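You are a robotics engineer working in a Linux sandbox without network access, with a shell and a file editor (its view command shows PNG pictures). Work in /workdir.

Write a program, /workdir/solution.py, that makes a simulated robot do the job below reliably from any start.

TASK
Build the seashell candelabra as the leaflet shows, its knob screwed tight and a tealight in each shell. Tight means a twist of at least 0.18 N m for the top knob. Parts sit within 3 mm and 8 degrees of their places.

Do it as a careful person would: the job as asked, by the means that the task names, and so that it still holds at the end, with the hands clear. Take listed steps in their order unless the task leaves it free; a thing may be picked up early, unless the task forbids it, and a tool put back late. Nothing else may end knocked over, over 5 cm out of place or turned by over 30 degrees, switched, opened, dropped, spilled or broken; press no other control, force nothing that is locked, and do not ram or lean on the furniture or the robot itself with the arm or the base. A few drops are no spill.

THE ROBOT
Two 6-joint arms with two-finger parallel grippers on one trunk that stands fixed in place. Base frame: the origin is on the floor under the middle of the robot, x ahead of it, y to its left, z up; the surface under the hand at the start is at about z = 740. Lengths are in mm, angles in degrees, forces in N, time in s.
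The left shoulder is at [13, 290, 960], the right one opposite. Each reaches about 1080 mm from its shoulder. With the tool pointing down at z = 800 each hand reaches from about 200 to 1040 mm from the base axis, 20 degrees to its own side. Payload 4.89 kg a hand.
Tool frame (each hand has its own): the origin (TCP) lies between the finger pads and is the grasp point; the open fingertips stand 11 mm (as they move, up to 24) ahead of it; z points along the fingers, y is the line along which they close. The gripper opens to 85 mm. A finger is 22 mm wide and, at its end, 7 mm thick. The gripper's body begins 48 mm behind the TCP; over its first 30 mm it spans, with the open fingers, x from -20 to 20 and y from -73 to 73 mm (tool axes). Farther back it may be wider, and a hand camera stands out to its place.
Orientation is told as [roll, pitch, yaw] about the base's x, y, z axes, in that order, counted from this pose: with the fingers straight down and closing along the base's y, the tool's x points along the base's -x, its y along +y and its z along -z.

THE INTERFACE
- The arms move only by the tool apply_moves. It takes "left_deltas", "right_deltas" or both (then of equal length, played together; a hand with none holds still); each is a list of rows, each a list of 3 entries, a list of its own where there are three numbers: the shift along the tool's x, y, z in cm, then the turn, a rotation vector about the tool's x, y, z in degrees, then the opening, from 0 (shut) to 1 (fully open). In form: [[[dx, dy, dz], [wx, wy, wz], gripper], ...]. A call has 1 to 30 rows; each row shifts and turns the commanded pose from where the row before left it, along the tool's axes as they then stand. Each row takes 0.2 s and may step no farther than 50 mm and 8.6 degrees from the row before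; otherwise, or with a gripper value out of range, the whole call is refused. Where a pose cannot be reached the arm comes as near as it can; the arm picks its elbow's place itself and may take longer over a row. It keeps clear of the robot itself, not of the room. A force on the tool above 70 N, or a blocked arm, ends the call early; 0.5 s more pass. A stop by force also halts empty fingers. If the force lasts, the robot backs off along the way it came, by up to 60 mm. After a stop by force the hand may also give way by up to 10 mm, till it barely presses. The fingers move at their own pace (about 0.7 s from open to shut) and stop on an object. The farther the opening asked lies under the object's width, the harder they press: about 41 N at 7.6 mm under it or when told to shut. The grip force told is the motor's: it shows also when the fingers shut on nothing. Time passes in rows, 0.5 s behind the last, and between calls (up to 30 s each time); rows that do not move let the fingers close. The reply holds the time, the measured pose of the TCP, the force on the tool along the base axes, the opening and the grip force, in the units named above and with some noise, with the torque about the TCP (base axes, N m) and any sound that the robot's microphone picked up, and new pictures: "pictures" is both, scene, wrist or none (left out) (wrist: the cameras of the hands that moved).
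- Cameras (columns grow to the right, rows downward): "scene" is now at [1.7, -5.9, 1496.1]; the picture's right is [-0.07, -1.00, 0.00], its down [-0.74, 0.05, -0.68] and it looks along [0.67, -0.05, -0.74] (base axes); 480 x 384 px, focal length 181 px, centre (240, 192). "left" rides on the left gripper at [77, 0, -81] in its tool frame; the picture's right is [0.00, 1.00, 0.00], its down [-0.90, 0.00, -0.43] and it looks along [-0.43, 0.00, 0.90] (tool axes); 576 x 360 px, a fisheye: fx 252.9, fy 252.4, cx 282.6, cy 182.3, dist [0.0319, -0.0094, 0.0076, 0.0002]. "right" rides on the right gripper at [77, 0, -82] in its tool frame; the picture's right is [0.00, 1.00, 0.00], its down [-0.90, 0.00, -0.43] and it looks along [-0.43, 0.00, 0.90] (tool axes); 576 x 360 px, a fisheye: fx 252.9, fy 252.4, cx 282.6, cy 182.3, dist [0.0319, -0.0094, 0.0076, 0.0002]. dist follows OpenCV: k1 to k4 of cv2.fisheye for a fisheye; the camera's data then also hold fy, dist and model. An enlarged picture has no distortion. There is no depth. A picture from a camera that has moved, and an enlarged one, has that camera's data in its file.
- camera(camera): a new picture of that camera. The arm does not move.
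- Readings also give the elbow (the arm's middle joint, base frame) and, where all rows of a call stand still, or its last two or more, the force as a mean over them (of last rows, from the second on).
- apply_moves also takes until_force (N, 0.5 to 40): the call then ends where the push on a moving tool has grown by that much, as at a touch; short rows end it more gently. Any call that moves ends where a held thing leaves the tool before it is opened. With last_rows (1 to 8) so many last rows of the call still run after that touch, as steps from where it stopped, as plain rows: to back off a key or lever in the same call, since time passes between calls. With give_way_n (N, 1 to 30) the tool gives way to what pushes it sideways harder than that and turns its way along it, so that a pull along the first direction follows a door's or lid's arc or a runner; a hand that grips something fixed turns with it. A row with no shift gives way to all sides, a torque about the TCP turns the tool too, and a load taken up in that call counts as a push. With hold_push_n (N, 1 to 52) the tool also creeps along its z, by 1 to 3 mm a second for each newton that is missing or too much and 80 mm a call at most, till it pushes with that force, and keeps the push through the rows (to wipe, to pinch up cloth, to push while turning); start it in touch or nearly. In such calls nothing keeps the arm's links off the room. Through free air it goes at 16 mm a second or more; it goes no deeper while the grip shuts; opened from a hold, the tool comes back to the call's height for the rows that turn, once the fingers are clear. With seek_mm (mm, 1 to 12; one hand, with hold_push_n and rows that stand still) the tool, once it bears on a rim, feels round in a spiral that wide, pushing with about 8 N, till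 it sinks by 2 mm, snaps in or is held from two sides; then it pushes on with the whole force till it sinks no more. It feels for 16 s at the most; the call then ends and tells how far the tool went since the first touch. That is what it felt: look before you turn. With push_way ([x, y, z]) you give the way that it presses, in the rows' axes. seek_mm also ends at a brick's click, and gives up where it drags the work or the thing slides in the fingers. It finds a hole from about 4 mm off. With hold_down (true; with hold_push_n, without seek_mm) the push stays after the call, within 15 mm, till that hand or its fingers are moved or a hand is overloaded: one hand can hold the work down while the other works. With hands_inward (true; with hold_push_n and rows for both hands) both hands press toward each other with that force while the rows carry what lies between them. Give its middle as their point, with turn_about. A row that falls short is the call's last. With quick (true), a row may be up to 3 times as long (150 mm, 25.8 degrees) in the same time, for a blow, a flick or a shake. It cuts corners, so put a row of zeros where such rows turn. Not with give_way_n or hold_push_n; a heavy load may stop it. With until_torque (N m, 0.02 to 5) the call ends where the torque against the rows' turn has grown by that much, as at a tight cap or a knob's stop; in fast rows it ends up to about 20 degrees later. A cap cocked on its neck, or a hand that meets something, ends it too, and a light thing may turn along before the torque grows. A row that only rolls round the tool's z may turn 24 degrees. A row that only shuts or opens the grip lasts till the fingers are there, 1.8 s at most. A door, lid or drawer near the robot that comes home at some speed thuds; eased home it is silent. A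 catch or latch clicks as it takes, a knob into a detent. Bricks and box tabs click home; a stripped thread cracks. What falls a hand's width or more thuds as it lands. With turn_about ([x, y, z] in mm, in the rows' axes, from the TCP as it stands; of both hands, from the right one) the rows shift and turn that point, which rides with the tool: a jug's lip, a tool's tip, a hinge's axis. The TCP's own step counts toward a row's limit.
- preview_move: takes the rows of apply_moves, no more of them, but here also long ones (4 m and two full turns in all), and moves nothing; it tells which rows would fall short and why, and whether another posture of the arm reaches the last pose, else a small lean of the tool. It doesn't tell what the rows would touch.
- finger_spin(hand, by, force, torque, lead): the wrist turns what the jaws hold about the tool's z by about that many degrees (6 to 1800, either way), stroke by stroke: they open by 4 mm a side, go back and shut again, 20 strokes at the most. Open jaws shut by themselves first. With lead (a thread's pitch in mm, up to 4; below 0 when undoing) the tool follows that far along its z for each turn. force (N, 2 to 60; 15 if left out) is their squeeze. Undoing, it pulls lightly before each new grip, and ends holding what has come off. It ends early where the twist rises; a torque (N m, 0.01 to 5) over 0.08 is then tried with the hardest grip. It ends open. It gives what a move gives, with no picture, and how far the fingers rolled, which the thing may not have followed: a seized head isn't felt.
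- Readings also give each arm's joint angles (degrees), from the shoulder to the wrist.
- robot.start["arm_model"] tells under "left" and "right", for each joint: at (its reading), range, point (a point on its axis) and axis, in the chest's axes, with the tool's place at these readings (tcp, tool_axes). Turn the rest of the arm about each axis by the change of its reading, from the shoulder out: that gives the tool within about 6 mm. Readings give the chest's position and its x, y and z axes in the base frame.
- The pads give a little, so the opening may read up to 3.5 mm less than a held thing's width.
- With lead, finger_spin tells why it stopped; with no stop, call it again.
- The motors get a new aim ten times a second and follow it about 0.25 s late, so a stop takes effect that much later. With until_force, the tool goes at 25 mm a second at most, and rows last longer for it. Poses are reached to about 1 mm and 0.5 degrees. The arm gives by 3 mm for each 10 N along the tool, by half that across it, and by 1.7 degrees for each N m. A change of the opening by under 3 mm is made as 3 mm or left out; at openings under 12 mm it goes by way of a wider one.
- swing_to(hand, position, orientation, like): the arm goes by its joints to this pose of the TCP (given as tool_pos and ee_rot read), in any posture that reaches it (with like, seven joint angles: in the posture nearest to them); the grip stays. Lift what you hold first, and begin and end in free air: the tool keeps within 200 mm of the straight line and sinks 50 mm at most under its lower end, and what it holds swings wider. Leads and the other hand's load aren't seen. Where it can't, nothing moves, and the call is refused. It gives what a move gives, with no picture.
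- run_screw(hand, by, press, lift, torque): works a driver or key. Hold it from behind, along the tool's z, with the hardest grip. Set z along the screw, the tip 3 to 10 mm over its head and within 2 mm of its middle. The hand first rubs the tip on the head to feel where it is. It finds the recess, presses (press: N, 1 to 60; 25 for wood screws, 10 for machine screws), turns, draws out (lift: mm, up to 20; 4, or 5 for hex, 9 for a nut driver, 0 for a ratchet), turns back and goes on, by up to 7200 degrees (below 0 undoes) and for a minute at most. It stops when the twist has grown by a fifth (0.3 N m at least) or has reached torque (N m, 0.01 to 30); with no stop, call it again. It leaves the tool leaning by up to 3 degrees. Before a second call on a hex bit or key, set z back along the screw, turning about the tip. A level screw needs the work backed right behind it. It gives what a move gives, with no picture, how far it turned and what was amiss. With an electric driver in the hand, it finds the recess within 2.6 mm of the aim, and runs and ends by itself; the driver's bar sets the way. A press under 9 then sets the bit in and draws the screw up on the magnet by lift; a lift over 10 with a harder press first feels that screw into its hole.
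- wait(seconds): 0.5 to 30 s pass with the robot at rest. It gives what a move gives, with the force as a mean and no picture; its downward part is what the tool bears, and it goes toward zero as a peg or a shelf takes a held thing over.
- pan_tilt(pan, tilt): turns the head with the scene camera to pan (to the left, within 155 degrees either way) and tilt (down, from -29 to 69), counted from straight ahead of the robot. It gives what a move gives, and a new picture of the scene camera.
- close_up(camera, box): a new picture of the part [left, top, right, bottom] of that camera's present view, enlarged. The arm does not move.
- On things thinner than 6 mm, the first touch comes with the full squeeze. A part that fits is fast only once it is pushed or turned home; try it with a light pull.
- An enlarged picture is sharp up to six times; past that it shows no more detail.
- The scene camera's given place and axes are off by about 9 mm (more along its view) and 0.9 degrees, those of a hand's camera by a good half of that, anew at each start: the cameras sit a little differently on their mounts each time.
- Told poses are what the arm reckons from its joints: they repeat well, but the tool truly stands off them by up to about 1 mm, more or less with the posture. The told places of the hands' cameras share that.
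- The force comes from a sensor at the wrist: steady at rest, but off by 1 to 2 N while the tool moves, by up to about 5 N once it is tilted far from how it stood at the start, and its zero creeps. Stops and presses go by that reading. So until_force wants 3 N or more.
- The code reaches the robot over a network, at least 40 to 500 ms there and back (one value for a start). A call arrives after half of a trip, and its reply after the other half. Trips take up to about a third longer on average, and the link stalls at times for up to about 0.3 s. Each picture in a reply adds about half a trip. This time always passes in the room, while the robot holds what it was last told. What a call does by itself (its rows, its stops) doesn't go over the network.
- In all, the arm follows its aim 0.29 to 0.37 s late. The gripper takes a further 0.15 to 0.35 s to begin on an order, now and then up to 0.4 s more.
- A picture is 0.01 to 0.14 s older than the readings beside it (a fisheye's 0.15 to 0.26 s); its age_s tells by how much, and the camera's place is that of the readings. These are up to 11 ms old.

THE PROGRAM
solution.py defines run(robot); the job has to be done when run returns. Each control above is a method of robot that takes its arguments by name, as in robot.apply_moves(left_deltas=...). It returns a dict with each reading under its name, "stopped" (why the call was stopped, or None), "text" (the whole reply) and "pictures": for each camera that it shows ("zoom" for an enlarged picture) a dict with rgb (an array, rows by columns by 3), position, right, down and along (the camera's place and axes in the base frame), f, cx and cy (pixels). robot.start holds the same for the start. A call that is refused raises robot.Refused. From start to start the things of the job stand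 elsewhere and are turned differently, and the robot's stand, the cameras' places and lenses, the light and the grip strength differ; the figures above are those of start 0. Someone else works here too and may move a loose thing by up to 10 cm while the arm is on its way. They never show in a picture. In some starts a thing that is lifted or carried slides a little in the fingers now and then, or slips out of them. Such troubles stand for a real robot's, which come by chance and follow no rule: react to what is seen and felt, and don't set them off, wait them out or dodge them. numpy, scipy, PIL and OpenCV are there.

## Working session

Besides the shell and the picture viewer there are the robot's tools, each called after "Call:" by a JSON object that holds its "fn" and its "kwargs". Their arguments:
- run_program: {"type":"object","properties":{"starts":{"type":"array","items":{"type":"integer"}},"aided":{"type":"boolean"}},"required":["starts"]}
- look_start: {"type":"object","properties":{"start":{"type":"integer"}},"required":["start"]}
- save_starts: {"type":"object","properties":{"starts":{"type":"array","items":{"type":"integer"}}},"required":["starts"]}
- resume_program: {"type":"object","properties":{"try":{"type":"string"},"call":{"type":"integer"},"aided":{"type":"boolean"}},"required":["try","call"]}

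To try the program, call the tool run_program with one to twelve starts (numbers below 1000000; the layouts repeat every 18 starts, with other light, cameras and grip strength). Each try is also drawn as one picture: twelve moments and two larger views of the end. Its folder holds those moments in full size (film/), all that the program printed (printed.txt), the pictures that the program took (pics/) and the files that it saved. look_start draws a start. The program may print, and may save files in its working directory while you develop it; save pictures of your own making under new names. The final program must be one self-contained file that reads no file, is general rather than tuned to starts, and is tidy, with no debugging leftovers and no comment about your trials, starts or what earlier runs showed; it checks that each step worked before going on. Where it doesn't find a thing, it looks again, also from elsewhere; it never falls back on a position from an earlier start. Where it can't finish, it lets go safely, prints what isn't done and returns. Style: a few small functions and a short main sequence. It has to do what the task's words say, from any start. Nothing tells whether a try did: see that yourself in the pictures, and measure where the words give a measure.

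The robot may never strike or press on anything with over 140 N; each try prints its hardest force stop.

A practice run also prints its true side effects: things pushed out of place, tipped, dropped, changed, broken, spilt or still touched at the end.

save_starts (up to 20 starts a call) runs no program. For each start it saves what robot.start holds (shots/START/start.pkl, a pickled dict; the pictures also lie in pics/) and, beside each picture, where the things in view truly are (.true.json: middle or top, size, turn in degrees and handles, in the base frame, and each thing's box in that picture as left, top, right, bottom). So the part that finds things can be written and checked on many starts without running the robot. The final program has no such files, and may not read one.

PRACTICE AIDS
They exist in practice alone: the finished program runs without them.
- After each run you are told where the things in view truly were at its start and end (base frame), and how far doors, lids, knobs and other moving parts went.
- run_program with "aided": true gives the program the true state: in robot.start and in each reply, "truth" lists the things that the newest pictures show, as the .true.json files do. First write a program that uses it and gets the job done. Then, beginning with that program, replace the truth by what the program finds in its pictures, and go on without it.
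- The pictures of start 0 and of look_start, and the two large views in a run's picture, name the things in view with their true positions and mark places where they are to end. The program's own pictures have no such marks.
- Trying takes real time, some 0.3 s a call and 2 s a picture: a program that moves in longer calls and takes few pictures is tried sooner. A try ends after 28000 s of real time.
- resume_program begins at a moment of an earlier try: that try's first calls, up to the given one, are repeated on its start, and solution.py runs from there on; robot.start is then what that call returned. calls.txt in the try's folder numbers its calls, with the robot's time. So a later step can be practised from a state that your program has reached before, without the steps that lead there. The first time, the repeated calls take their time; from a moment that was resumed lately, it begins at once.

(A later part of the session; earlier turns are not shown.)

View /workdir/tmp/a.png

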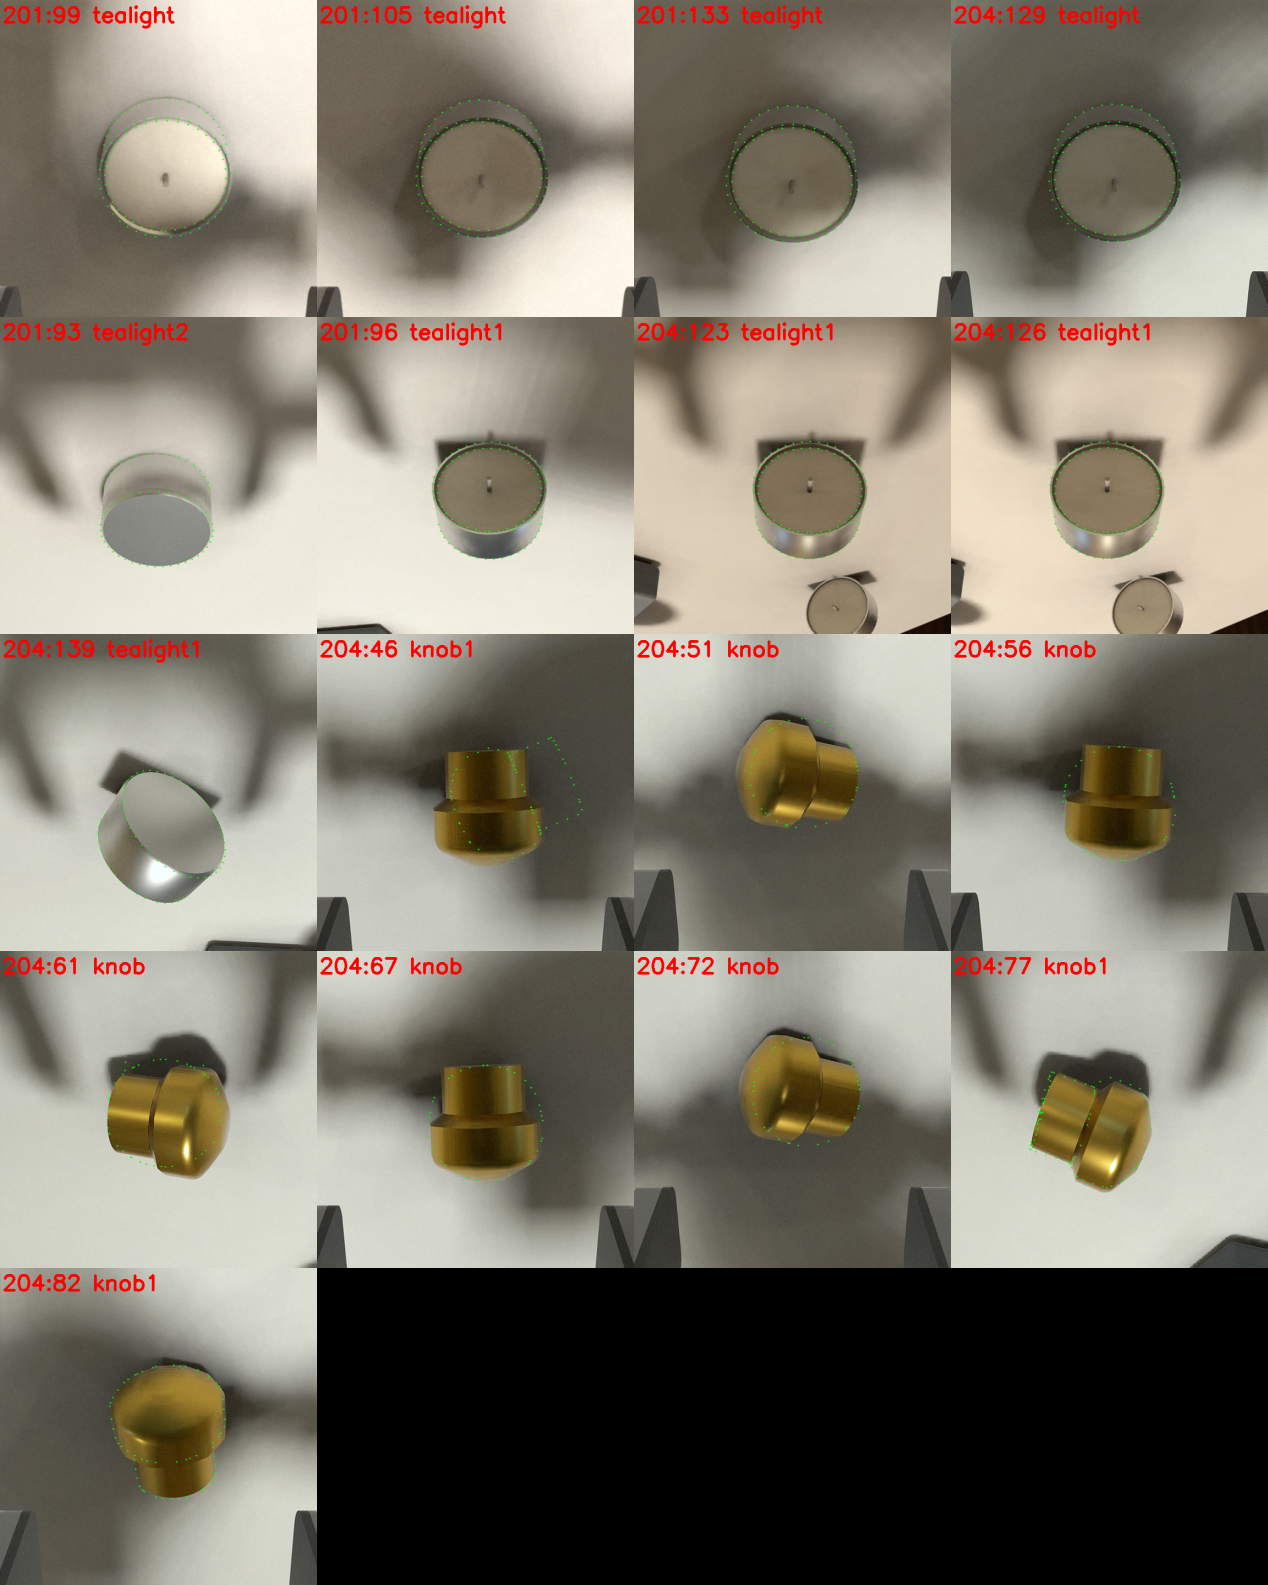

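```bash
cd /workdir && wc -l src/*.py && cat src/a_geom.py src/b_models.py
```

```text
  178 src/a_geom.py
  141 src/b_models.py
  155 src/c_view.py
  181 src/d_plan.py
   72 src/e_hand.py
  112 src/f_find.py
  177 src/g_bench.py
  347 src/h_job.py
 1363 total
from collections import namedtuple
from copy import copy

import cv2
import numpy as np
from scipy import ndimage
from scipy.spatial import ConvexHull
from scipy.spatial.distance import cdist
from scipy.spatial.transform import Rotation

# ---------------------------------------------------------------- frames (4 x 4, mm and degrees)

UP = np.array([0.0, 0.0, 1.0])


def frame(pos=(0, 0, 0), yaw=0.0, pitch=0.0, roll=0.0):
    cy, cp, cr = np.cos(np.radians([yaw, pitch, roll]))
    sy, sp, sr = np.sin(np.radians([yaw, pitch, roll]))
    return np.array([[cy * cp, cy * sp * sr - sy * cr, cy * sp * cr + sy * sr, pos[0]],
                     [sy * cp, sy * sp * sr + cy * cr, sy * sp * cr - cy * sr, pos[1]],
                     [-sp, cp * sr, cp * cr, pos[2]],
                     [0, 0, 0, 1.0]])


def nudge(v):
    """The frame of a shift v[:3] and a rotation vector v[3:]."""
    T = frame(v[:3])
    T[:3, :3] = cv2.Rodrigues(np.radians(np.asarray(v[3:], float)))[0]
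    return T


def inv(T):
    return np.linalg.inv(T)


def carry(T, pts):
    return np.asarray(pts, float) @ T[:3, :3].T + T[:3, 3]


def shifted(T, by):
    return frame(by) @ T


def yaw_of(T):
    return np.degrees(np.arctan2(T[1, 0], T[0, 0]))


def wrap(angle, period=360.0):
    return (angle + period / 2) % period - period / 2


def heading(yaw):
    return np.array([np.cos(np.radians(yaw)), np.sin(np.radians(yaw)), 0.0])


def tool_frame(pos, yaw=0.0, tilt=0.0):
    """Fingers down, then tilted so that they point along `yaw`, the camera trailing below."""
    return frame(pos, yaw, 180 - tilt)


def tool_angles(T):
    yaw = np.degrees(np.arctan2(-T[0, 1], T[1, 1]))
    return yaw, np.degrees(np.arctan2(T[:3, 2] @ heading(yaw), -T[2, 2]))


def first(items):
    return items[0]


def norm(v):
    return np.linalg.norm(v, axis=-1)


# ---------------------------------------------------------------- shapes

def ring(radius, z, x=0.0, n=36):
    a = np.arange(n) * 2 * np.pi / n
    return np.c_[x + radius * np.cos(a), radius * np.sin(a), np.full(n, z)]


def square(half, z):
    return np.array([[half, half, z], [-half, half, z], [-half, -half, z], [half, -half, z]])


class Solid:
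    """The convex hull of some points. Pictures show its contour, and creases of over `crease` degrees."""

    def __init__(self, *pts, drawn=True, crease=50):
        pts = np.vstack(pts).astype(float)
        hull = ConvexHull(pts)
        self.middle = (pts.min(axis=0) + pts.max(axis=0)) / 2
        self.radius = norm(pts - self.middle).max()
        self.planes = np.unique(hull.equations.round(5), axis=0)
        edges = [(*np.delete(s, k), i, j) for i, s in enumerate(hull.simplices)
                 for k, j in enumerate(hull.neighbors[i]) if j > i]
        a, b, i, j = np.array(edges).T
        bend = np.sum(hull.equations[i, :3] * hull.equations[j, :3], axis=1)
        keep = (bend < 0.9999) & drawn
        self.ends = np.stack([pts[a], pts[b]], axis=1)[keep]
        self.sides = np.stack([hull.equations[i], hull.equations[j]], axis=1)[keep]
        self.sharp = bend[keep] < np.cos(np.radians(crease))

    def moved(self, T):
        solid, back = copy(self), inv(T)
        solid.middle, solid.ends = carry(T, self.middle), carry(T, self.ends)
        solid.sides, solid.planes = self.sides @ back, self.planes @ back
        return solid

    def edges(self, eye):
        facing = self.sides @ np.append(eye, 1) > 0
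        return self.ends[(facing[:, 0] != facing[:, 1]) | (facing[:, 0] & self.sharp)]

    def hides(self, eye, pts, slack=0.1):
        """Which sight lines from the eye to the points pass through the solid."""
        start = self.planes @ np.append(eye, 1) + slack
        rate = (pts - eye) @ self.planes[:, :3].T + 1e-12
        t = -start / rate
        enter = np.where(rate < 0, t, 0).max(axis=1)
        leave = np.where(rate > 0, t, 1).min(axis=1)
        return np.maximum(enter, 0) < np.minimum(leave, 1)


def block(x, y, z, **kw):
    return Solid([[a, b, c] for a in x for b in y for c in z], **kw)


def turned(*profile, x=0.0, **kw):
    return Solid(*[ring(r, z, x) for r, z in profile], **kw)


def loop(pts):
    return np.stack([pts, np.roll(pts, -1, axis=0)], axis=1)


def spread(ends, spacing):
    """Evenly spaced points on line pieces, and the pieces' directions there."""
    along = ends[:, 1] - ends[:, 0]
    length = norm(along)
    total = np.cumsum(length)
    at = np.arange(spacing / 2, total[-1], spacing)
    k = np.searchsorted(total, at)
    return ends[k, 1] - along[k] * ((total[k] - at) / length[k])[:, None], along[k] / length[k, None]


class Shape:
    """Convex solids, and further lines that show on them. Edges under `floor` do not show."""

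    def __init__(self, solids, lines=(), floor=-1):
        self.solids, self.lines, self.floor = solids, list(lines), floor

    def at(self, T):
        return [(T, solid) for solid in self.solids]

    def outline(self, eye, spacing, floor):
        """Points and directions of the edges that an eye sees."""
        edges = [s.edges(eye) for s in self.solids]
        edges = [ends[ends[..., 2].max(axis=1) > max(floor, self.floor)] for ends in edges]
        pts, along = spread(np.vstack(edges + self.lines), spacing)
        seen = pts[:, 2] > self.floor
        for s in self.solids:
            seen[seen] = ~s.hides(eye, pts[seen])
        return pts[seen], along[seen]


def joined(shape, others):
    """The shape with others, each (shape, frame), fixed to it."""
    return Shape(shape.solids + [solid.moved(T) for other, T in others for solid in other.solids],
                 shape.lines + [carry(T, line) for other, T in others for line in other.lines], shape.floor)


def grid(*axes):
    return np.stack(np.meshgrid(*axes, indexing="ij"), axis=-1).reshape(-1, len(axes)).astype(float)


def around(reach, step):
    """Level shifts of up to `reach` each way."""
    ticks = np.arange(-reach, reach + 1e-6, step)
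    return grid(ticks, ticks, [0])


# ---------------------------------------------------------------- the hand's shape (tool frame)

def finger_tip(opening):
    return np.sqrt(57.15 ** 2 - (opening / 2 - 6.3) ** 2) - 33


def finger_shapes(opening):
    """The shape of the two pads, and solids for all that the fingers hide from the hand's camera."""
    tip, half, pads, seams, rest = finger_tip(opening), opening / 2, [], [], []
    profile = [(10.9, -37.5), (10.9, -4.6), (9.5, -1.4), (6.3, 0)]
    for s in (1, -1):
        pads.append(Solid([[e * x, s * (half + y), tip + z] for x, z in profile for e in (1, -1) for y in (0.1, 6.7)],
                          crease=180))
        seams.append(grid([10.9], [s * (half + 1.6)], [tip - 5, tip - 37])[None])
        rest.append(Solid(grid([-8, 8], s * (half + np.array([6.7, 13])), [tip - 5]),
                          grid([-15, 15], s * (half + np.array([9, 24])), [tip - 37]), drawn=False))
        rest.append(Solid(grid([-15, 15], s * (half + np.array([0, 32])), [tip - 37.5]),
                          grid([-20, 20], [s * 8, s * 73], [-70]), drawn=False))
    return Shape(pads, seams, floor=tip - 36), pads + rest + [block((-37, 37), (-37, 37), (-80, -52), drawn=False)]


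# ---------------------------------------------------------------- the parts (z = 0 is their underside)

TABLE = 740.0
PLATE_TOP, POST_TOP = 22, 173
BASE = Shape([Solid(square(74.8, 2), square(74.8, 20.4), square(73.5, PLATE_TOP), crease=180),
              Solid(square(4.95, PLATE_TOP), square(4.95, 154.9), square(2.9, 159.3), crease=20),
              turned((2.85, 159.3), (2.85, 171.6), (1.9, 172.6), crease=180)], floor=3)

BEAD = Shape([turned((12.7, 0), (13.9, 4.5), (14.3, 10), (13.9, 15.5), (12.7, 20))], [loop(ring(7.5, z)) for z in (0.05, 19.95)])

HALF_ARM = 42.5
ARM = Shape([block((-57.5, -27.5), (-15, 15), (0, 15)), block((-28.5, 33.5), (-8, 8), (2, 14), crease=180),
             turned((13.5, 0), (13.5, 15), x=HALF_ARM),
             turned((3.5, 15), (3.5, 22), (2.5, 23), x=HALF_ARM, crease=180)],
            [loop(square(5.5, 15) - [HALF_ARM, 0, 0])])
PEG = Shape([turned((13.5, 0), (13.5, 15), x=HALF_ARM), ARM.solids[3]])

KNOB = Shape([turned((10.8, 0), (10.8, 12)),
              turned((11.6, 12), (14.6, 15.8), (14.6, 24), (11.7, 27.5), (7, 30.2), (1, 31), crease=180)],
             [loop(ring(3.6, 0.05)), loop(ring(2.7, 0.05))])

HALF_RIM = np.array([[29.6, 0, 20], [27.5, 5.6, 18.1], [27.2, 11.4, 19.8], [23.2, 15.9, 18.2], [20.4, 20.9, 19.4],
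                     [15.3, 23.6, 18.4], [10.5, 26.7, 19.4], [5.1, 27.9, 18.7], [-0.5, 28.3, 18.7], [-6.1, 27.8, 19.1],
                     [-11.1, 25.7, 18.6], [-16.1, 23.3, 19], [-20.1, 19.6, 18.8], [-24.5, 13.9, 19],
                     [-24.6, 10, 17.9], [-24.7, 4.9, 16.7], [-24.8, 0, 16.4]])
RIM = np.vstack([HALF_RIM, (HALF_RIM * [1, -1, 1])[-2:0:-1]])
SHELL = Shape([turned((11, 0), (11, 9), drawn=False), turned((14, 9), (24, 16), drawn=False)], [loop(RIM)])

TEALIGHT = Shape([turned((19, 0), (19, 14), drawn=False)], [loop(ring(*edge)) for edge in ((19.1, 0), (18.9, 16), (17.4, 14.5))])

HALF_TABLE = np.array([389, 553])
TABLE_TOP = Shape([], [loop(square(1, 0) * [*HALF_TABLE, 0])])
BOARD = np.array([[0, -214, 0], [0, 214, 0], [146, 214, 258], [146, -214, 258]], float)
LEAFLET = Shape([Solid(BOARD, BOARD + [1, 0, 0], BOARD * [1, 1, 0], drawn=False)], [loop(BOARD)])


def thinned(pts, spacing):
    return pts[np.unique(np.round(pts / spacing), axis=0, return_index=True)[1]]


BASE_CLOUD = np.vstack([around(75, 12.5) + PLATE_TOP * UP, grid([-5, 5], [-5, 5], np.arange(25, 160, 8)), ring(3, 173, n=4)])
LEAFLET_CLOUD = np.vstack([np.linspace(*BOARD[:2], 25) + up for up in np.linspace([-8, 0, 0], [140, 0, 266], 18)]) * [1, 1.03, 1]


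Hold = namedtuple("Hold", "x yaw width cost")


class Kind:
    """A kind of part: how it looks and how it is held.

    tint is its colour against the table's (log red/green, log blue/green) and spots are where that shows.
    The jaws take it `level` above its underside, at one of the holds (a round part has only a width),
    and are told to shut to `squeeze`.
    """

    def __init__(self, name, shape, tint, spots, level, holds, squeeze=0):
        self.name, self.shape, self.tint, self.spots = name, shape, np.array(tint), spots
        self.level, self.squeeze, self.round = level, squeeze, np.isscalar(holds)
        self.holds = [Hold(0, yaw, holds, 0) for yaw in range(0, 360, 15)] if self.round else holds
        ends = np.vstack([s.ends for s in shape.solids] + shape.lines)
        self.cloud = thinned(np.vstack([spread(ends, 2)[0], spots]), 6)
        self.upright, self.falls, self.lie, self.pitch, self.plainness = self, [], frame(), 0, 0.0

    def may_fall(self, waist, *pitches):
        """Adds kinds for a round part that lies tipped over; a quarter turn makes each into the one `righted`."""
        width = self.holds[0].width
        for pitch in pitches:
            lie = frame(pitch=-pitch) @ frame(-waist * UP)
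            lie = shifted(lie, -carry(lie, self.cloud)[:, 2].min() * UP)
            holds = width if pitch == 180 else [Hold(0, 0, width, 0), Hold(0, 180, width, 1)]
            fall = Kind(self.name, joined(Shape([]), [(self.shape, lie)]), self.tint, carry(lie, self.spots),
                        max(width / 2 - 3, 11), holds, self.squeeze)
            fall.upright, fall.lie, fall.pitch = self, lie, pitch
            fall.righted = min([self] + self.falls, key=lambda other: abs(pitch - 85 - other.pitch))
            self.falls.append(fall)
        return self


def both_ways(*holds):
    return [Hold(x, yaw + side, width, cost) for x, yaw, width, cost in holds for side in (0, 180)]


ARM_HOLDS = both_ways((-7, 0, 16, 0), (8, 0, 16, 1.5), (HALF_ARM, 20, 27, 50), (HALF_ARM, -20, 27, 50))
SHELL_HOLDS = both_ways((0, 0, 57, 0), (2.5, 90, 55, 2), *[(0, yaw, 57, abs(yaw) / 10) for yaw in (-40, -20, 20, 40)])
SHELL_SPOTS = np.vstack([ring(12, 14, n=8), RIM * [0.82, 0.82, 0.92]])
KNOB_SPOTS = np.vstack([ring(5, 30.5, n=6), ring(11, 28, n=12)])
WHITE = (0.04, -0.1)

BEADS = Kind("bead", BEAD, (-0.63, 0.02), ring(10.5, 20, n=16), 10, 29).may_fall(15, 90)
ARMS = Kind("arm", ARM, (0.2, -0.18), grid(np.arange(-30, 35, 8), [-4, 4], [14]), 9.5, ARM_HOLDS)
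KNOBS = Kind("knob", KNOB, (0.2, -0.8), KNOB_SPOTS, 14, 29.6).may_fall(20, 83, 152, 166, 180)
TEALIGHTS = Kind("tealight", TEALIGHT, WHITE, ring(11, 15, n=16), 15, 38, squeeze=35).may_fall(15, 90, 180)
PEGS = Kind("arm", PEG, ARMS.tint, ring(9, 15, HALF_ARM, 12), 9.5, 27)
POST = Kind("base", BASE, WHITE, square(40, PLATE_TOP), 140, both_ways((0, 0, 10, 0), (0, 90, 10, 0)))
SHELLS = [Kind(f"{colour} shell", SHELL, tint, SHELL_SPOTS, 17, SHELL_HOLDS, squeeze=48) for colour, tint in
          (("purple", (0.21, 0.36)), ("orange", (0.33, -0.51)), ("pink", (0.31, 0.04)), ("white", WHITE))]
KNOBS.plainness = 0.09


# ---------------------------------------------------------------- the leaflet's steps (in the base's frame)

Part = namedtuple("Part", "kind T")
Step = namedtuple("Step", "kind seat drop support")


def leaflet_steps():
    """Each part with its seat, how far it slides down into it, and the earlier step that carries it."""
    stack, shells, lights = [], [], []
    for i, shell in enumerate(SHELLS):
        foot = frame([0, 0, PLATE_TOP + 35 * i], 180 + 90 * i)
        stack += [Step(BEADS, foot, POST_TOP - foot[2, 3], None),
                  Step(ARMS, foot @ frame([HALF_ARM, 0, 20]), POST_TOP - foot[2, 3] - 20, None)]
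        shells.append(Step(shell, foot @ frame([2 * HALF_ARM, 0, 35]), 8, 2 * i + 1))
        lights.append(Step(TEALIGHTS, foot @ frame([2 * HALF_ARM, 0, 48]), 7, 9 + i))
    return stack + [Step(KNOBS, frame([0, 0, PLATE_TOP + 140]), POST_TOP - PLATE_TOP - 140, None)] + shells + lights


STEPS = leaflet_steps()
```

```bash
cd /workdir && cat src/c_view.py src/d_plan.py
```

```text
# ---------------------------------------------------------------- pictures and edge fitting

FAINTEST_EDGE = 0.012
HUE_GAIN = 4


def slopes(image):
    image = cv2.GaussianBlur(image, (0, 0), 0.9)
    return [cv2.Sobel(image, -1, *d, scale=1 / 8) for d in ((1, 0), (0, 1))]


def strength(change):
    """How strong a change of (log) colour is; hue counts more than brightness, as it has less grain and shade."""
    return norm(change + HUE_GAIN * (change - change.mean(axis=-1, keepdims=True)))


def told_pose(pic):
    T = frame(pic["position"])
    T[:3, :3] = Rotation.from_matrix(np.column_stack([pic["right"], pic["down"], pic["along"]])).as_matrix()
    return T


class View:
    """An undistorted picture, and the camera's frame."""

    def __init__(self, pic, pose):
        self.f, self.centre = pic["f"], np.array([pic["cx"], pic["cy"]]) - 0.5
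        self.rgb, self.size = pic["rgb"], np.array(pic["rgb"].shape[1::-1])
        self.pose, self.cover, self.ground = pose, [], np.zeros(2)
        level = self.rgb.astype(np.float32) + 12
        self.log, self.slope, self.maps = np.log(level), slopes(level), {}
        self.level, self.smooth = cv2.GaussianBlur(level, (0, 0), 4), cv2.blur(self.log, (3, 3))

    def project(self, pts, pose=None):
        q = carry(inv(self.pose if pose is None else pose), pts)
        return self.centre + self.f * q[..., :2] / np.maximum(q[..., 2:], 1e-3)

    def inside(self, px):
        return np.all((px >= 2) & (px < self.size - 3), axis=-1)

    def sees(self, pts):
        seen, eye = self.inside(self.project(pts)), self.pose[:3, 3]
        if not self.cover or not seen.any():
            return seen
        middle = pts.mean(axis=0)
        way = (middle - eye) / norm(middle - eye)
        aside = norm(np.cross(self.balls[:, :3] - eye, way)) - self.balls[:, 3]
        for k in np.flatnonzero(aside < norm(pts - middle).max()):
            back, solid = inv(self.cover[k][0]), self.cover[k][1]
            seen[seen] = ~solid.hides(carry(back, eye), carry(back, pts[seen]))
        return seen

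    def behind(self, cover):
        """The same picture with further things, each (frame, solid), that may stand in the way."""
        view = copy(self)
        view.cover = self.cover + cover
        view.balls = np.array([[*carry(F, solid.middle), solid.radius] for F, solid in view.cover])
        return view

    def px_per_mm(self, point):
        return self.f / max(carry(inv(self.pose), point)[2], 1)

    def edges(self, shape, T, spacing):
        """The shape's visible edge points (in its own frame), their pixels, normals and share of all."""
        pts, along = shape.outline(carry(inv(T), self.pose[:3, 3]), spacing, TABLE + 1 - T[2, 3])
        seen = self.sees(carry(T, pts))
        pts, along = pts[seen], along[seen]
        px = self.project(carry(T, pts))
        tangent = self.project(carry(T, pts + 0.1 * along)) - px
        return pts, px, tangent[:, ::-1] * [1, -1] / (norm(tangent)[:, None] + 1e-9), seen.sum() / max(len(seen), 1)

    def clarity(self, shrink):
        """For eight directions, how clear an edge lies at or next to each pixel of the shrunk picture."""
        if shrink not in self.maps:
            gx, gy = slopes(cv2.resize(self.log, None, fx=1 / shrink, fy=1 / shrink, interpolation=cv2.INTER_AREA))
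            g = np.array([strength(gx * np.cos(a) + gy * np.sin(a)) for a in np.arange(8) * np.pi / 8], np.float32)
            g = np.maximum(g - 1.5 * np.roll(g, 4, axis=0) - 0.004, 0)
            self.maps[shrink] = np.array([cv2.GaussianBlur(m / (m + 0.02), (0, 0), 0.7) for m in g])
        return self.maps[shrink]

    def match(self, shape, T, shifts=np.zeros((1, 3)), grain=1.0):
        """How well (0 to 1) the shape lies on edges at each of the shifts, to about `grain` mm."""
        pts, _, normal, share = self.edges(shape, T, 2.5 * grain)
        if len(pts) == 0:
            return np.zeros(len(shifts))
        shrink = 1.4 ** max(round(np.log(grain * self.px_per_mm(T[:3, 3])) / np.log(1.4)), 0)
        maps = self.clarity(shrink)
        px = ((self.project(carry(T, pts) + shifts[:, None]) + 0.5) / shrink).astype(int)
        way = np.round(np.arctan2(normal[:, 1], normal[:, 0]) * 8 / np.pi).astype(int) % 8
        hits = maps[way, np.clip(px[..., 1], 0, maps.shape[1] - 1), np.clip(px[..., 0], 0, maps.shape[2] - 1)]
        return hits.mean(axis=1) * min(share / 0.5, 1)

    def search(self, shape, T, shifts, turns=(0,), grain=1.0, weigh=lambda T, shifts: 1):
        """The best match among shifts and turns about the frame's z, and its frame."""
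        frames = [T @ frame(yaw=a) for a in turns]
        scores = np.array([self.match(shape, F, shifts, grain) * weigh(F, shifts) for F in frames])
        i, k = np.unravel_index(scores.argmax(), scores.shape)
        return scores[i, k], shifted(frames[i], shifts[k])

    def colours(self, pts, shifts=np.zeros((1, 3))):
        """Brightness (log green) and tint (log red/green, blue/green) of the points in sight, at each shift."""
        px = np.clip(self.project(pts[self.sees(pts)] + shifts[:, None]).round().astype(int), 0, self.size - 1)
        colour = self.smooth[px[..., 1], px[..., 0]]
        return colour[..., 1], colour[..., ::2] - colour[..., 1:2]

    def snap(self, px, normal, reach):
        """For each pixel, the offset along its normal to the best edge within reach, and if there is one."""
        if len(px) == 0:
            return np.zeros(0), np.zeros(0, bool)
        t = np.arange(-np.ceil(reach) - 1, np.ceil(reach) + 1.1, 0.5)
        line = (px[:, None] + t[:, None] * normal[:, None]).astype(np.float32)
        gx, gy, level = (cv2.remap(g, line[..., 0], line[..., 1], cv2.INTER_LINEAR) for g in (*self.slope, self.level))
        g = strength((gx * normal[:, :1, None] + gy * normal[:, 1:, None]) / level.mean(axis=1, keepdims=True))
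        g = ndimage.gaussian_filter1d(g, 1.0, axis=1)
        a, b, c = g[:, :-2], g[:, 1:-1], g[:, 2:]
        worth = np.where((b >= a) & (b > c) & (b > FAINTEST_EDGE), np.sqrt(b), 0) * np.exp(-(t[1:-1] / reach) ** 2)
        rows, k = np.arange(len(px)), worth.argmax(axis=1)
        a, b, c = a[rows, k], b[rows, k], c[rows, k]
        return t[k + 1] + 0.25 * (a - c) / np.minimum(a - 2 * b + c, -1e-9), worth[rows, k] > 0


def fit_edges(items, prior, reaches, x0=None, spacing=1.5):
    """Fits parameters so that shapes lie on the pictures' edges.

    items(x) lists (view, camera pose, shape, frame); prior is how far each parameter may stray;
    reaches are the search widths in mm. Returns the parameters and the share of edges that match.
    """
    prior = np.asarray(prior, float)
    x = np.zeros(len(prior)) if x0 is None else np.array(x0, float)
    for reach in reaches:
        marks, widths, total = [], [], 0
        for view, pose, shape, T in items(x):
            view.pose = pose
            pts, px, normal, _ = view.edges(shape, T, spacing)
            width = max(reach * view.px_per_mm(T[:3, 3]), 1.5)
            offset, found = view.snap(px, normal, width)
            marks.append((pts[found], (px + offset[:, None] * normal)[found], normal[found]))
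            widths.append(np.full(found.sum(), width))
            total += len(pts)
        widths = np.concatenate(widths)

        def misses(x):
            return np.concatenate([np.sum((view.project(carry(T, pts), pose) - px) * normal, axis=1)
                                   for (view, pose, _, T), (pts, px, normal) in zip(items(x), marks)]) / widths

        miss = misses(x)
        J = np.column_stack([(misses(x + d) - miss) / 0.01 for d in 0.01 * np.eye(len(x))])
        step = np.zeros(len(x))
        for scale in (1.0, 0.6, 0.4, 0.3, 0.3):
            w = 1 / (scale ** 2 + (miss + J @ step) ** 2)
            step = -np.linalg.solve(J.T * w @ J + np.diag(prior ** -2), J.T * w @ miss + x / prior ** 2)
        x = x + step
    return x, np.sum(np.abs(miss + J @ step) < 0.6) / max(total, 20)


# ---------------------------------------------------------------- what the arms can reach without touching anything

class Trouble(Exception):
    """A step that did not work."""


LEAST_ROOM = 4.0
JAW_PLAY = 16


def arm_posture(sign, T):
    """The arm's azimuth, its spare reach and spheres (x, y, z, r) along it; None where it cannot take the pose."""
    foot = np.array([60, 420 * sign, 960])
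    wrist = T[:3, 3] - 242 * T[:3, 2] - foot
    if norm(wrist[:2]) < 250:
        return None
    azimuth = np.degrees(np.arctan2(wrist[1], wrist[0]) + sign * np.arcsin(134 / norm(wrist[:2])))
    inward = heading(azimuth - 90 * sign)
    axis = sign * np.cross(inward, T[:3, 2])
    axis /= norm(axis)
    end = wrist - 100 * axis - 134 * inward
    span = norm(end)
    if span > 813 or T[:3, 0] @ axis > np.cos(np.radians(11)):
        return None
    rise = np.arctan2(end[2], end @ heading(azimuth)) + np.arccos((425 ** 2 + span ** 2 - 392 ** 2) / (850 * span))
    elbow = 425 * (np.cos(rise) * heading(azimuth) + np.sin(rise) * UP)
    t = np.linspace(0, 1, 5)[:, None]
    centres = np.vstack([t * elbow + 138 * inward, elbow + t * (end - elbow) + 7 * inward,
                         end + (147 * t - 13) * inward, wrist + (120 * t - 100) * axis])
    return azimuth, 813 - span, np.c_[foot + centres, [58] * 6 + [44] * 14]


def home_pose(sign):
    return tool_frame([400, 300 * sign, 1230])


def azimuth_to(sign, point):
    return np.degrees(np.arctan2(point[1] - 420 * sign, point[0] - 60))


def between(sign, A, B, step=45, turn=7.5):
    """Poses that lead from A to B, turning the way that the wrist can."""
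    ends = []
    for T in (A, B):
        posture, (yaw, tilt) = arm_posture(sign, T), tool_angles(T)
        azimuth = posture[0] if posture else azimuth_to(sign, T[:3, 3])
        ends.append(np.r_[T[:3, 3], azimuth + wrap(yaw - azimuth), tilt])
    change = ends[1] - ends[0]
    count = int(max(norm(change[:3]) / step, norm(change[3:]) / turn)) + 1
    return [tool_frame(p[:3], *p[3:]) for p in np.linspace(*ends, count + 1)[1:]]


def raised(sign, T, height):
    """The pose at this height or higher, drawn back toward the arm's foot as far as its reach requires."""
    T = shifted(T, max(height - T[2, 3], 0) * UP)
    for _ in range(25):
        if arm_posture(sign, T) is None:
            T = shifted(T, -10 * heading(azimuth_to(sign, T[:3, 3])))
    return T


HAND_CORNERS = np.vstack([grid([-20, 20], [-73, 73], [-48, -78]), grid([-55, 40], [-42, 42], [-78, -180]),
                          grid([97], [-16, 16], [-79, -115])])


def hand_boxes(width):
    """Boxes (low corner, high corner) that fill the tool's +y half."""
    tip, half = finger_tip(width), width / 2
    return np.array([[[-11, half, tip - 18], [11, half + 12, tip - 2]], [[-16, half - 3, -48], [16, half + 28, tip - 18]],
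                     [[-20, -9, -78], [20, half + 45, -48]], [[-55, -9, -290], [40, 42, -78]],
                     [[40, -9, -115], [97, 16, -79]]])


def box_distance(pts, low, high):
    return norm(np.maximum(np.maximum(low - pts, pts - high), 0))


class Space:
    """The free space for one hand while the other is parked, given points on all that it must not touch."""

    def __init__(self, sign, table, pts):
        parked = home_pose(-sign)
        hand = np.c_[carry(parked, grid([0], [0], [-20, -100, -180])), [70] * 3]
        self.sign, self.pts, self.other = sign, pts, np.vstack([hand, arm_posture(-sign, parked)[2]])
        self.low = np.array([-np.inf, table[1, 3] - 558, TABLE + 5])
        self.high = np.array([table[0, 3] + 385, table[1, 3] + 650, np.inf])

    def gaps(self, T, width, load=None):
        """How far the pieces of arm, hand and load (points in the tool's frame) are from anything."""
        posture = arm_posture(self.sign, T)
        if posture is None:
            return np.array([-1])
        centres, radii, boxes = posture[2][:, :3], posture[2][:, 3], hand_boxes(width)
        hull = carry(T, HAND_CORNERS)
        gaps = [(centres[5:] - radii[5:, None] - self.low).min(), (self.high - centres - radii[:, None]).min(),
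                (hull - self.low).min(), (self.high - hull).min(),
                (cdist(centres, self.other[:, :3]) - radii[:, None] - self.other[:, 3]).min() - 15,
                (cdist(hull, self.other[:, :3]) - self.other[:, 3]).min() - 30,
                (cdist(centres[7:], self.pts) - radii[7:, None]).min() - 10]
        near = carry(inv(T), self.pts)
        near = near[norm(near - [0, 0, -110]) < 220]
        if len(near) and load is not None:
            gaps.append(box_distance(near, load.min(axis=0), load.max(axis=0)).min())
        if len(near):
            near[:, 1] = np.abs(near[:, 1])
            gaps.extend(box_distance(near[:, None], boxes[:, 0], boxes[:, 1]).min(axis=0))
        return np.array(gaps)

    def route(self, A, B, width, load=None):
        """Poses for a free way from A to B: up, over and down where there is room for that."""
        ends = min(*self.gaps(A, width, load), *self.gaps(B, width, load))

        def free(A, B, least):
            return all(self.gaps(T, width, load).min() >= min(least, ends - 1) for T in between(self.sign, A, B, 12, 5))

        for height in np.maximum(TABLE + np.array([0, 160, 245, 300, 350]), min(A[2, 3], B[2, 3])):
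            for via in ([], [tool_frame([520, 150 * self.sign, height])], [home_pose(self.sign)]):
                stops = [A, raised(self.sign, A, height), *via, raised(self.sign, B, height), B]
                legs = [leg for leg in zip(stops, stops[1:]) if not np.allclose(*leg)]
                if all(free(*leg, 14) for leg in legs):
                    return [T for leg in legs for T in between(self.sign, *leg)]
        stops = wander(A, B, lambda A, B: free(A, B, 9))
        return [T for A, B in zip(stops, stops[1:]) for T in between(self.sign, A, B, 25, 5) + [B]]


def wander(A, B, free):
    """Poses that free legs lead through from A to B, found by growing random branches from both."""
    chance, trees = np.random.default_rng(0), ([[A]], [[B]])
    for k in range(3000):
        tree, other = trees[k % 2], trees[1 - k % 2]
        path = tree[int(len(tree) * chance.random() ** 0.5)]
        step = chance.normal([0, 0, 40, 0, 0], [70, 70, 50, 30, 12]) * chance.uniform(0.2, 1)
        T = tool_frame(path[-1][:3, 3] + step[:3], *(tool_angles(path[-1]) + step[3:]))
        if T[2, 3] < TABLE + 500 and free(path[-1], T):
            tree.append(path + [T])
            rest = other[int(len(other) * chance.random() ** 0.5)]
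            if free(T, rest[-1]):
                stops = (tree[-1] + rest[::-1])[::1 - 2 * (k % 2)]
                while (cut := next((i for i in range(len(stops) - 2) if free(stops[i], stops[i + 2])), None)) is not None:
                    del stops[cut + 1]
                return stops
    raise Trouble("there is no free way for the arm")


def grip_frame(kind, hold, tilt):
    """The tool's frame in the part's, with the pads' lowest corner on the part's sides."""
    contact = np.array([7 * np.sin(np.radians(tilt)), 0, finger_tip(hold.width) - 5.6])
    return tool_frame([hold.x, 0, kind.level], hold.yaw, tilt) @ frame(-contact)


def strain(space, tool, width, rise):
    """How awkward it is to come down to this pose from `rise` above it; infinite if it cannot be done."""
    cramp = 0
    for height in (rise, 0, rise / 3):
        gaps = space.gaps(shifted(tool, height * UP), width + JAW_PLAY)
        if gaps.min() < LEAST_ROOM:
            return np.inf
        cramp = max(cramp, np.sum(np.maximum(16 - gaps, 0) ** 2) / 25)
    spare = arm_posture(space.sign, shifted(tool, rise * UP))[1]
    yaw, tilt = tool_angles(tool)
    return cramp + max(40 - spare, 0) / 15 + abs(yaw) / 150 + (tilt / 20 if tilt > 0 else -tilt / 8)


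Grip = namedtuple("Grip", "cost hand hold tilt tool")


def grips(spaces, kind, T, rise, tilts=(0, 20, 30, 40, -20, -35)):
    """The ways to hold a part at T, the easiest first; `tool` is the tool's frame in the part's."""
    tools = [(hold, tilt, grip_frame(kind, hold, tilt)) for tilt in tilts for hold in kind.holds]
    found = [Grip(hold.cost + strain(space, T @ tool, hold.width, rise), hand, hold, tilt, tool)
             for hand, space in spaces.items() for hold, tilt, tool in tools]
    return sorted((grip for grip in found if grip.cost < np.inf), key=lambda grip: grip.cost)


def best_pair(kind, picks, places):
    """The easiest pick that one of the places can follow without a new grip, and their cost."""
    pairs = [(a.cost + b.cost, a) for a in picks for b in places
             if (a.hand, a.tilt) == (b.hand, b.tilt) and (kind.round or a.hold == b.hold)]
    return min(pairs, key=first, default=(np.inf, None))
```

```bash
cd /workdir && cat src/e_hand.py src/f_find.py
```

```text
# ---------------------------------------------------------------- a hand: moving, gripping, feeling, looking

class Hand:
    """One arm. `load` is the Part in its jaws (in the tool's frame), `hover` the free pose that it came down from."""

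    def __init__(self, robot, side):
        self.robot, self.side, self.sign = robot, side, 1 if side == "left" else -1
        self.read(robot.start)
        pic = robot.start["pictures"][side]
        self.mount = inv(self.pose) @ told_pose(pic)
        self.f, self.centre, self.size = pic["f"], np.array([pic["cx"], pic["cy"]]), pic["rgb"].shape[1::-1]
        self.asked, self.grip, self.load, self.hover = 85, None, None, self.pose
        self.home, self.ground = home_pose(self.sign), np.zeros(2)

    def read(self, reply):
        side = self.side
        self.pose = frame(reply[f"{side}_tool_pos"], *reply[f"{side}_ee_rot"][::-1]) @ frame(pitch=180)
        self.force = np.array(reply.get(f"{side}_mean force", reply[f"{side}_force"]))
        self.opening = reply[f"{side}_opening"]
        return reply["stopped"]

    def play(self, steps, still, **options):
        """Runs steps (frames, each in the one before) and then rows at rest; returns why it stopped, if it did."""
        rows = [[(D[:3, 3] / 10).tolist(), Rotation.from_matrix(D[:3, :3]).as_rotvec(degrees=True).tolist(), self.asked / 85]
                for D in list(steps) + [np.eye(4)] * still]
        for k in range(0, len(rows), 30):
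            stopped = self.read(self.robot.apply_moves(**{f"{self.side}_deltas": rows[k:k + 30]}, **options))
            if stopped:
                return stopped

    def follow(self, poses, **options):
        stopped = self.play([inv(A) @ B for A, B in zip([self.pose] + poses, poses)], 2, **options)
        if stopped or norm(self.pose[:3, 3] - poses[-1][:3, 3]) > 6:
            raise Trouble(f"the {self.side} hand did not arrive: {stopped or 'out of reach'}")

    def go(self, T, step=45, **options):
        self.follow(between(self.sign, self.pose, T, step), **options)

    def shift(self, by, step=45, **options):
        """Shifts the commanded pose along the base's axes; returns why it stopped, if it did."""
        count = int(norm(np.asarray(by)) / step) + 1
        return self.play([frame(self.pose[:3, :3].T @ by / count)] * count, 3, **options)

    def rise(self):
        """Goes straight back up to the height that it came down from."""
        if self.hover[2, 3] > self.pose[2, 3] + 2:
            stopped = self.shift((self.hover[2, 3] - self.pose[2, 3]) * UP, step=20)
            if stopped:
                raise Trouble(f"the {self.side} hand was stopped on its way up: {stopped}")

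    def jaws(self, width):
        self.asked = float(np.clip(width, 0, 85))
        self.play([], 3)

    def holds(self):
        return -4.5 < self.opening - self.grip.hold.width < 2

    def look(self, pts):
        """An enlarged picture that takes in these points."""
        q = carry(inv(self.pose @ self.mount), pts)
        off = norm(q[:, :2])[:, None] + 1e-6
        px = self.centre + self.f * np.arctan2(off, q[:, 2:]) * q[:, :2] / off
        side = np.clip(np.ptp(px, axis=0).max() + 16, 100, 340)
        corner = np.clip((px.min(axis=0) + px.max(axis=0) - side) / 2, 0, np.array(self.size) - side)
        box = [int(v) for v in (*corner, *(corner.astype(int) + side))]
        pic = self.robot.close_up(camera=self.side, box=box)["pictures"]["zoom"]
        pads, fingers = finger_shapes(self.opening)
        view = View(pic, self.pose @ self.mount).behind([(self.pose, solid) for solid in fingers])
        view.tool, view.pads, view.ground = self.pose, pads, self.ground
        return view


# ---------------------------------------------------------------- finding things in pictures

FAIR_MATCH = 0.44


def table_tint(view, near):
    """The table's tint near this point or, where little of it shows, as the camera saw it before."""
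    tint = view.colours(around(120, 12) + [*near[:2], TABLE])[1][0]
    return np.median(tint, axis=0) if len(tint) > 30 else view.ground


def likeness(kind, tint):
    """How well (0 to 1) tints suit the kind; glare pales them."""
    pale = 0.35 if norm(kind.tint) > 0.2 else 0
    shade = np.clip(tint @ kind.tint / (kind.tint @ kind.tint), pale, 1.4)[..., None] * kind.tint
    return np.exp(-(norm(tint - shade) / (0.08 + 0.2 * norm(shade))) ** 2)


def search_part(view, kind, T, shifts, turns, grain, ground, evenly_lit=False):
    """The best place of a part near T, by its edges and its colour."""
    def suits(T, shifts):
        light, tint = view.colours(carry(T, kind.spots), shifts)
        if light.size == 0:
            return 0
        lit = np.mean(light > np.percentile(light, 70, axis=1, keepdims=True) - 0.5, axis=1) if evenly_lit else 1
        return np.sqrt(likeness(kind, tint - ground).mean(axis=1)) * lit ** 2

    return view.search(kind.shape, T, shifts, turns, grain, suits)


def spot_parts(view, kind, cells):
    """Candidates (score, frame, kind) for a part lying in one of these 40 mm cells of the table."""
    found, shell = [], kind in SHELLS
    long = not (kind.round or shell)
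    for cell, ground in cells:
        light, tint = view.colours(cell + around(28, 4) + 15 * UP)
        if np.sum(likeness(kind, tint - ground) > 0.6) < 12 or np.ptp(light) < 0.2:
            continue
        grain = 3 if kind is ARMS else 1.8
        score, T = search_part(view, kind, frame(cell), around(21, grain), range(0, 360, 8 if long else 360),
                               grain, ground, shell)
        if score > 0.25:
            turns = (0,) if kind.round else range(-6, 7, 2) if long else range(0, 360, 10)
            found.append((*search_part(view, kind, T, around(4, 1), turns, 1.2, ground, shell), kind))
    return found


def overlap(a, b):
    return cdist(a[:, :2], b[:, :2]).min() < 6


def fit_level(view, shape, T, reaches, turns=True):
    """The frame near T, at the same height and upright, that suits the picture's edges best."""
    def moved(x):
        return T @ frame([x[0], x[1], 0], x[2])

    return moved(fit_edges(lambda x: [(view, view.pose, shape, moved(x))], [2, 2, 2 if turns else 1e-3], reaches)[0])


def locate(view, kind, T, reach, turns=range(-8, 9, 2)):
    """A score and the exact frame of an upright part that lies within `reach` mm of T, at one of these turns."""
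    ground = table_tint(view, T[:3, 3])
    found = [search_part(view, kind, T, around(reach, 1), [turn], 0.8, ground) for turn in ([0] if kind.round else turns)]
    score, T = max((search_part(view, kind, T, around(1, 0.5), [0], 0.5, ground) for _, T in found), key=first)
    return score, fit_level(view, kind.shape, T, (1.2, 0.8, 0.7, 0.7), not kind.round)


def locate_base(view, shape, T, reach):
    _, T = view.search(shape, T, around(reach, 1.5), np.arange(-4, 5, 1), 1.5)
    T = fit_level(view, shape, T, (2, 1.5, 1, 0.7, 0.7))
    return view.match(shape, T, grain=1.2)[0], T


def locate_load(view, load):
    """A score and the frame, in the tool's, of a part that may have slid between the pads."""
    shape, pivot = load.kind.shape, frame([0, 0, 18])

    def slid(x):
        return shifted(pivot @ frame(pitch=x[2]) @ inv(pivot) @ load.T, [x[0], 0, x[1]])

    ticks, pitches = np.arange(-10, 10.1, 1), np.arange(-15, 16, 3)
    shifts = grid(ticks, [0], ticks)
    scores = np.array([view.match(shape, view.tool @ slid([0, 0, a]), shifts @ view.tool[:3, :3].T, 0.8) for a in pitches])
    i, k = np.unravel_index((scores - 0.006 * norm(shifts) - 0.004 * np.abs(pitches)[:, None]).argmax(), scores.shape)
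    start = np.array([shifts[k, 0], shifts[k, 2], pitches[i]])
    x, _ = fit_edges(lambda x: [(view, view.pose, shape, view.tool @ slid(start + x))],
                     [0.5, 0.5, 0.1 if load.kind.round else 1], (1.2, 0.8, 0.6, 0.6))
    before, after = (view.match(shape, view.tool @ T, grain=0.8)[0] for T in (load.T, slid(start + x)))
    DEV['load'] = before, after, slid(start + x)
    return (after, slid(start + x)) if after > before + (0.15 if load.kind.round else 0) else (before, load.T)


def fit_mount(views, mount, base):
    """The camera's true place on the hand and the base's frame, from pictures that show pads and base."""
    shifts = grid(np.arange(-20, 21, 2), np.arange(-16, 17, 2), np.arange(-24, 25, 2))
    score = sum(v.match(v.pads, v.tool, shifts @ v.tool[:3, :3].T, 1.2) for v in views)
    mount = shifted(mount, -shifts[score.argmax()])
    x, _ = fit_edges(lambda x: [(v, v.tool @ mount @ nudge(x), v.pads, v.tool) for v in views],
                     [3, 3, 3, 0.1, 0.1, 0.1], (1.5, 1, 0.7))
    mount = mount @ nudge(x)
    _, base = views[0].search(BASE, base, around(55, 2.5), np.arange(-8, 9, 2), 2.5)

    def items(x):
        return [(v, v.tool @ mount @ nudge(x[:6]), shape, T) for v in views
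                for shape, T in ((v.pads, v.tool), (BASE, base @ frame([x[6], x[7], 0], x[8])))]

    x, share = fit_edges(items, [3, 3, 3, 0.3, 0.3, 0.3, 5, 5, 3], (5, 4, 3, 2, 1.5, 1, 1, 0.7, 0.7))
    if share < 0.7:
        raise Trouble("the hand's camera does not show the base where it was")
    return mount @ nudge(x[:6]), base @ frame([x[6], x[7], 0], x[8])
```

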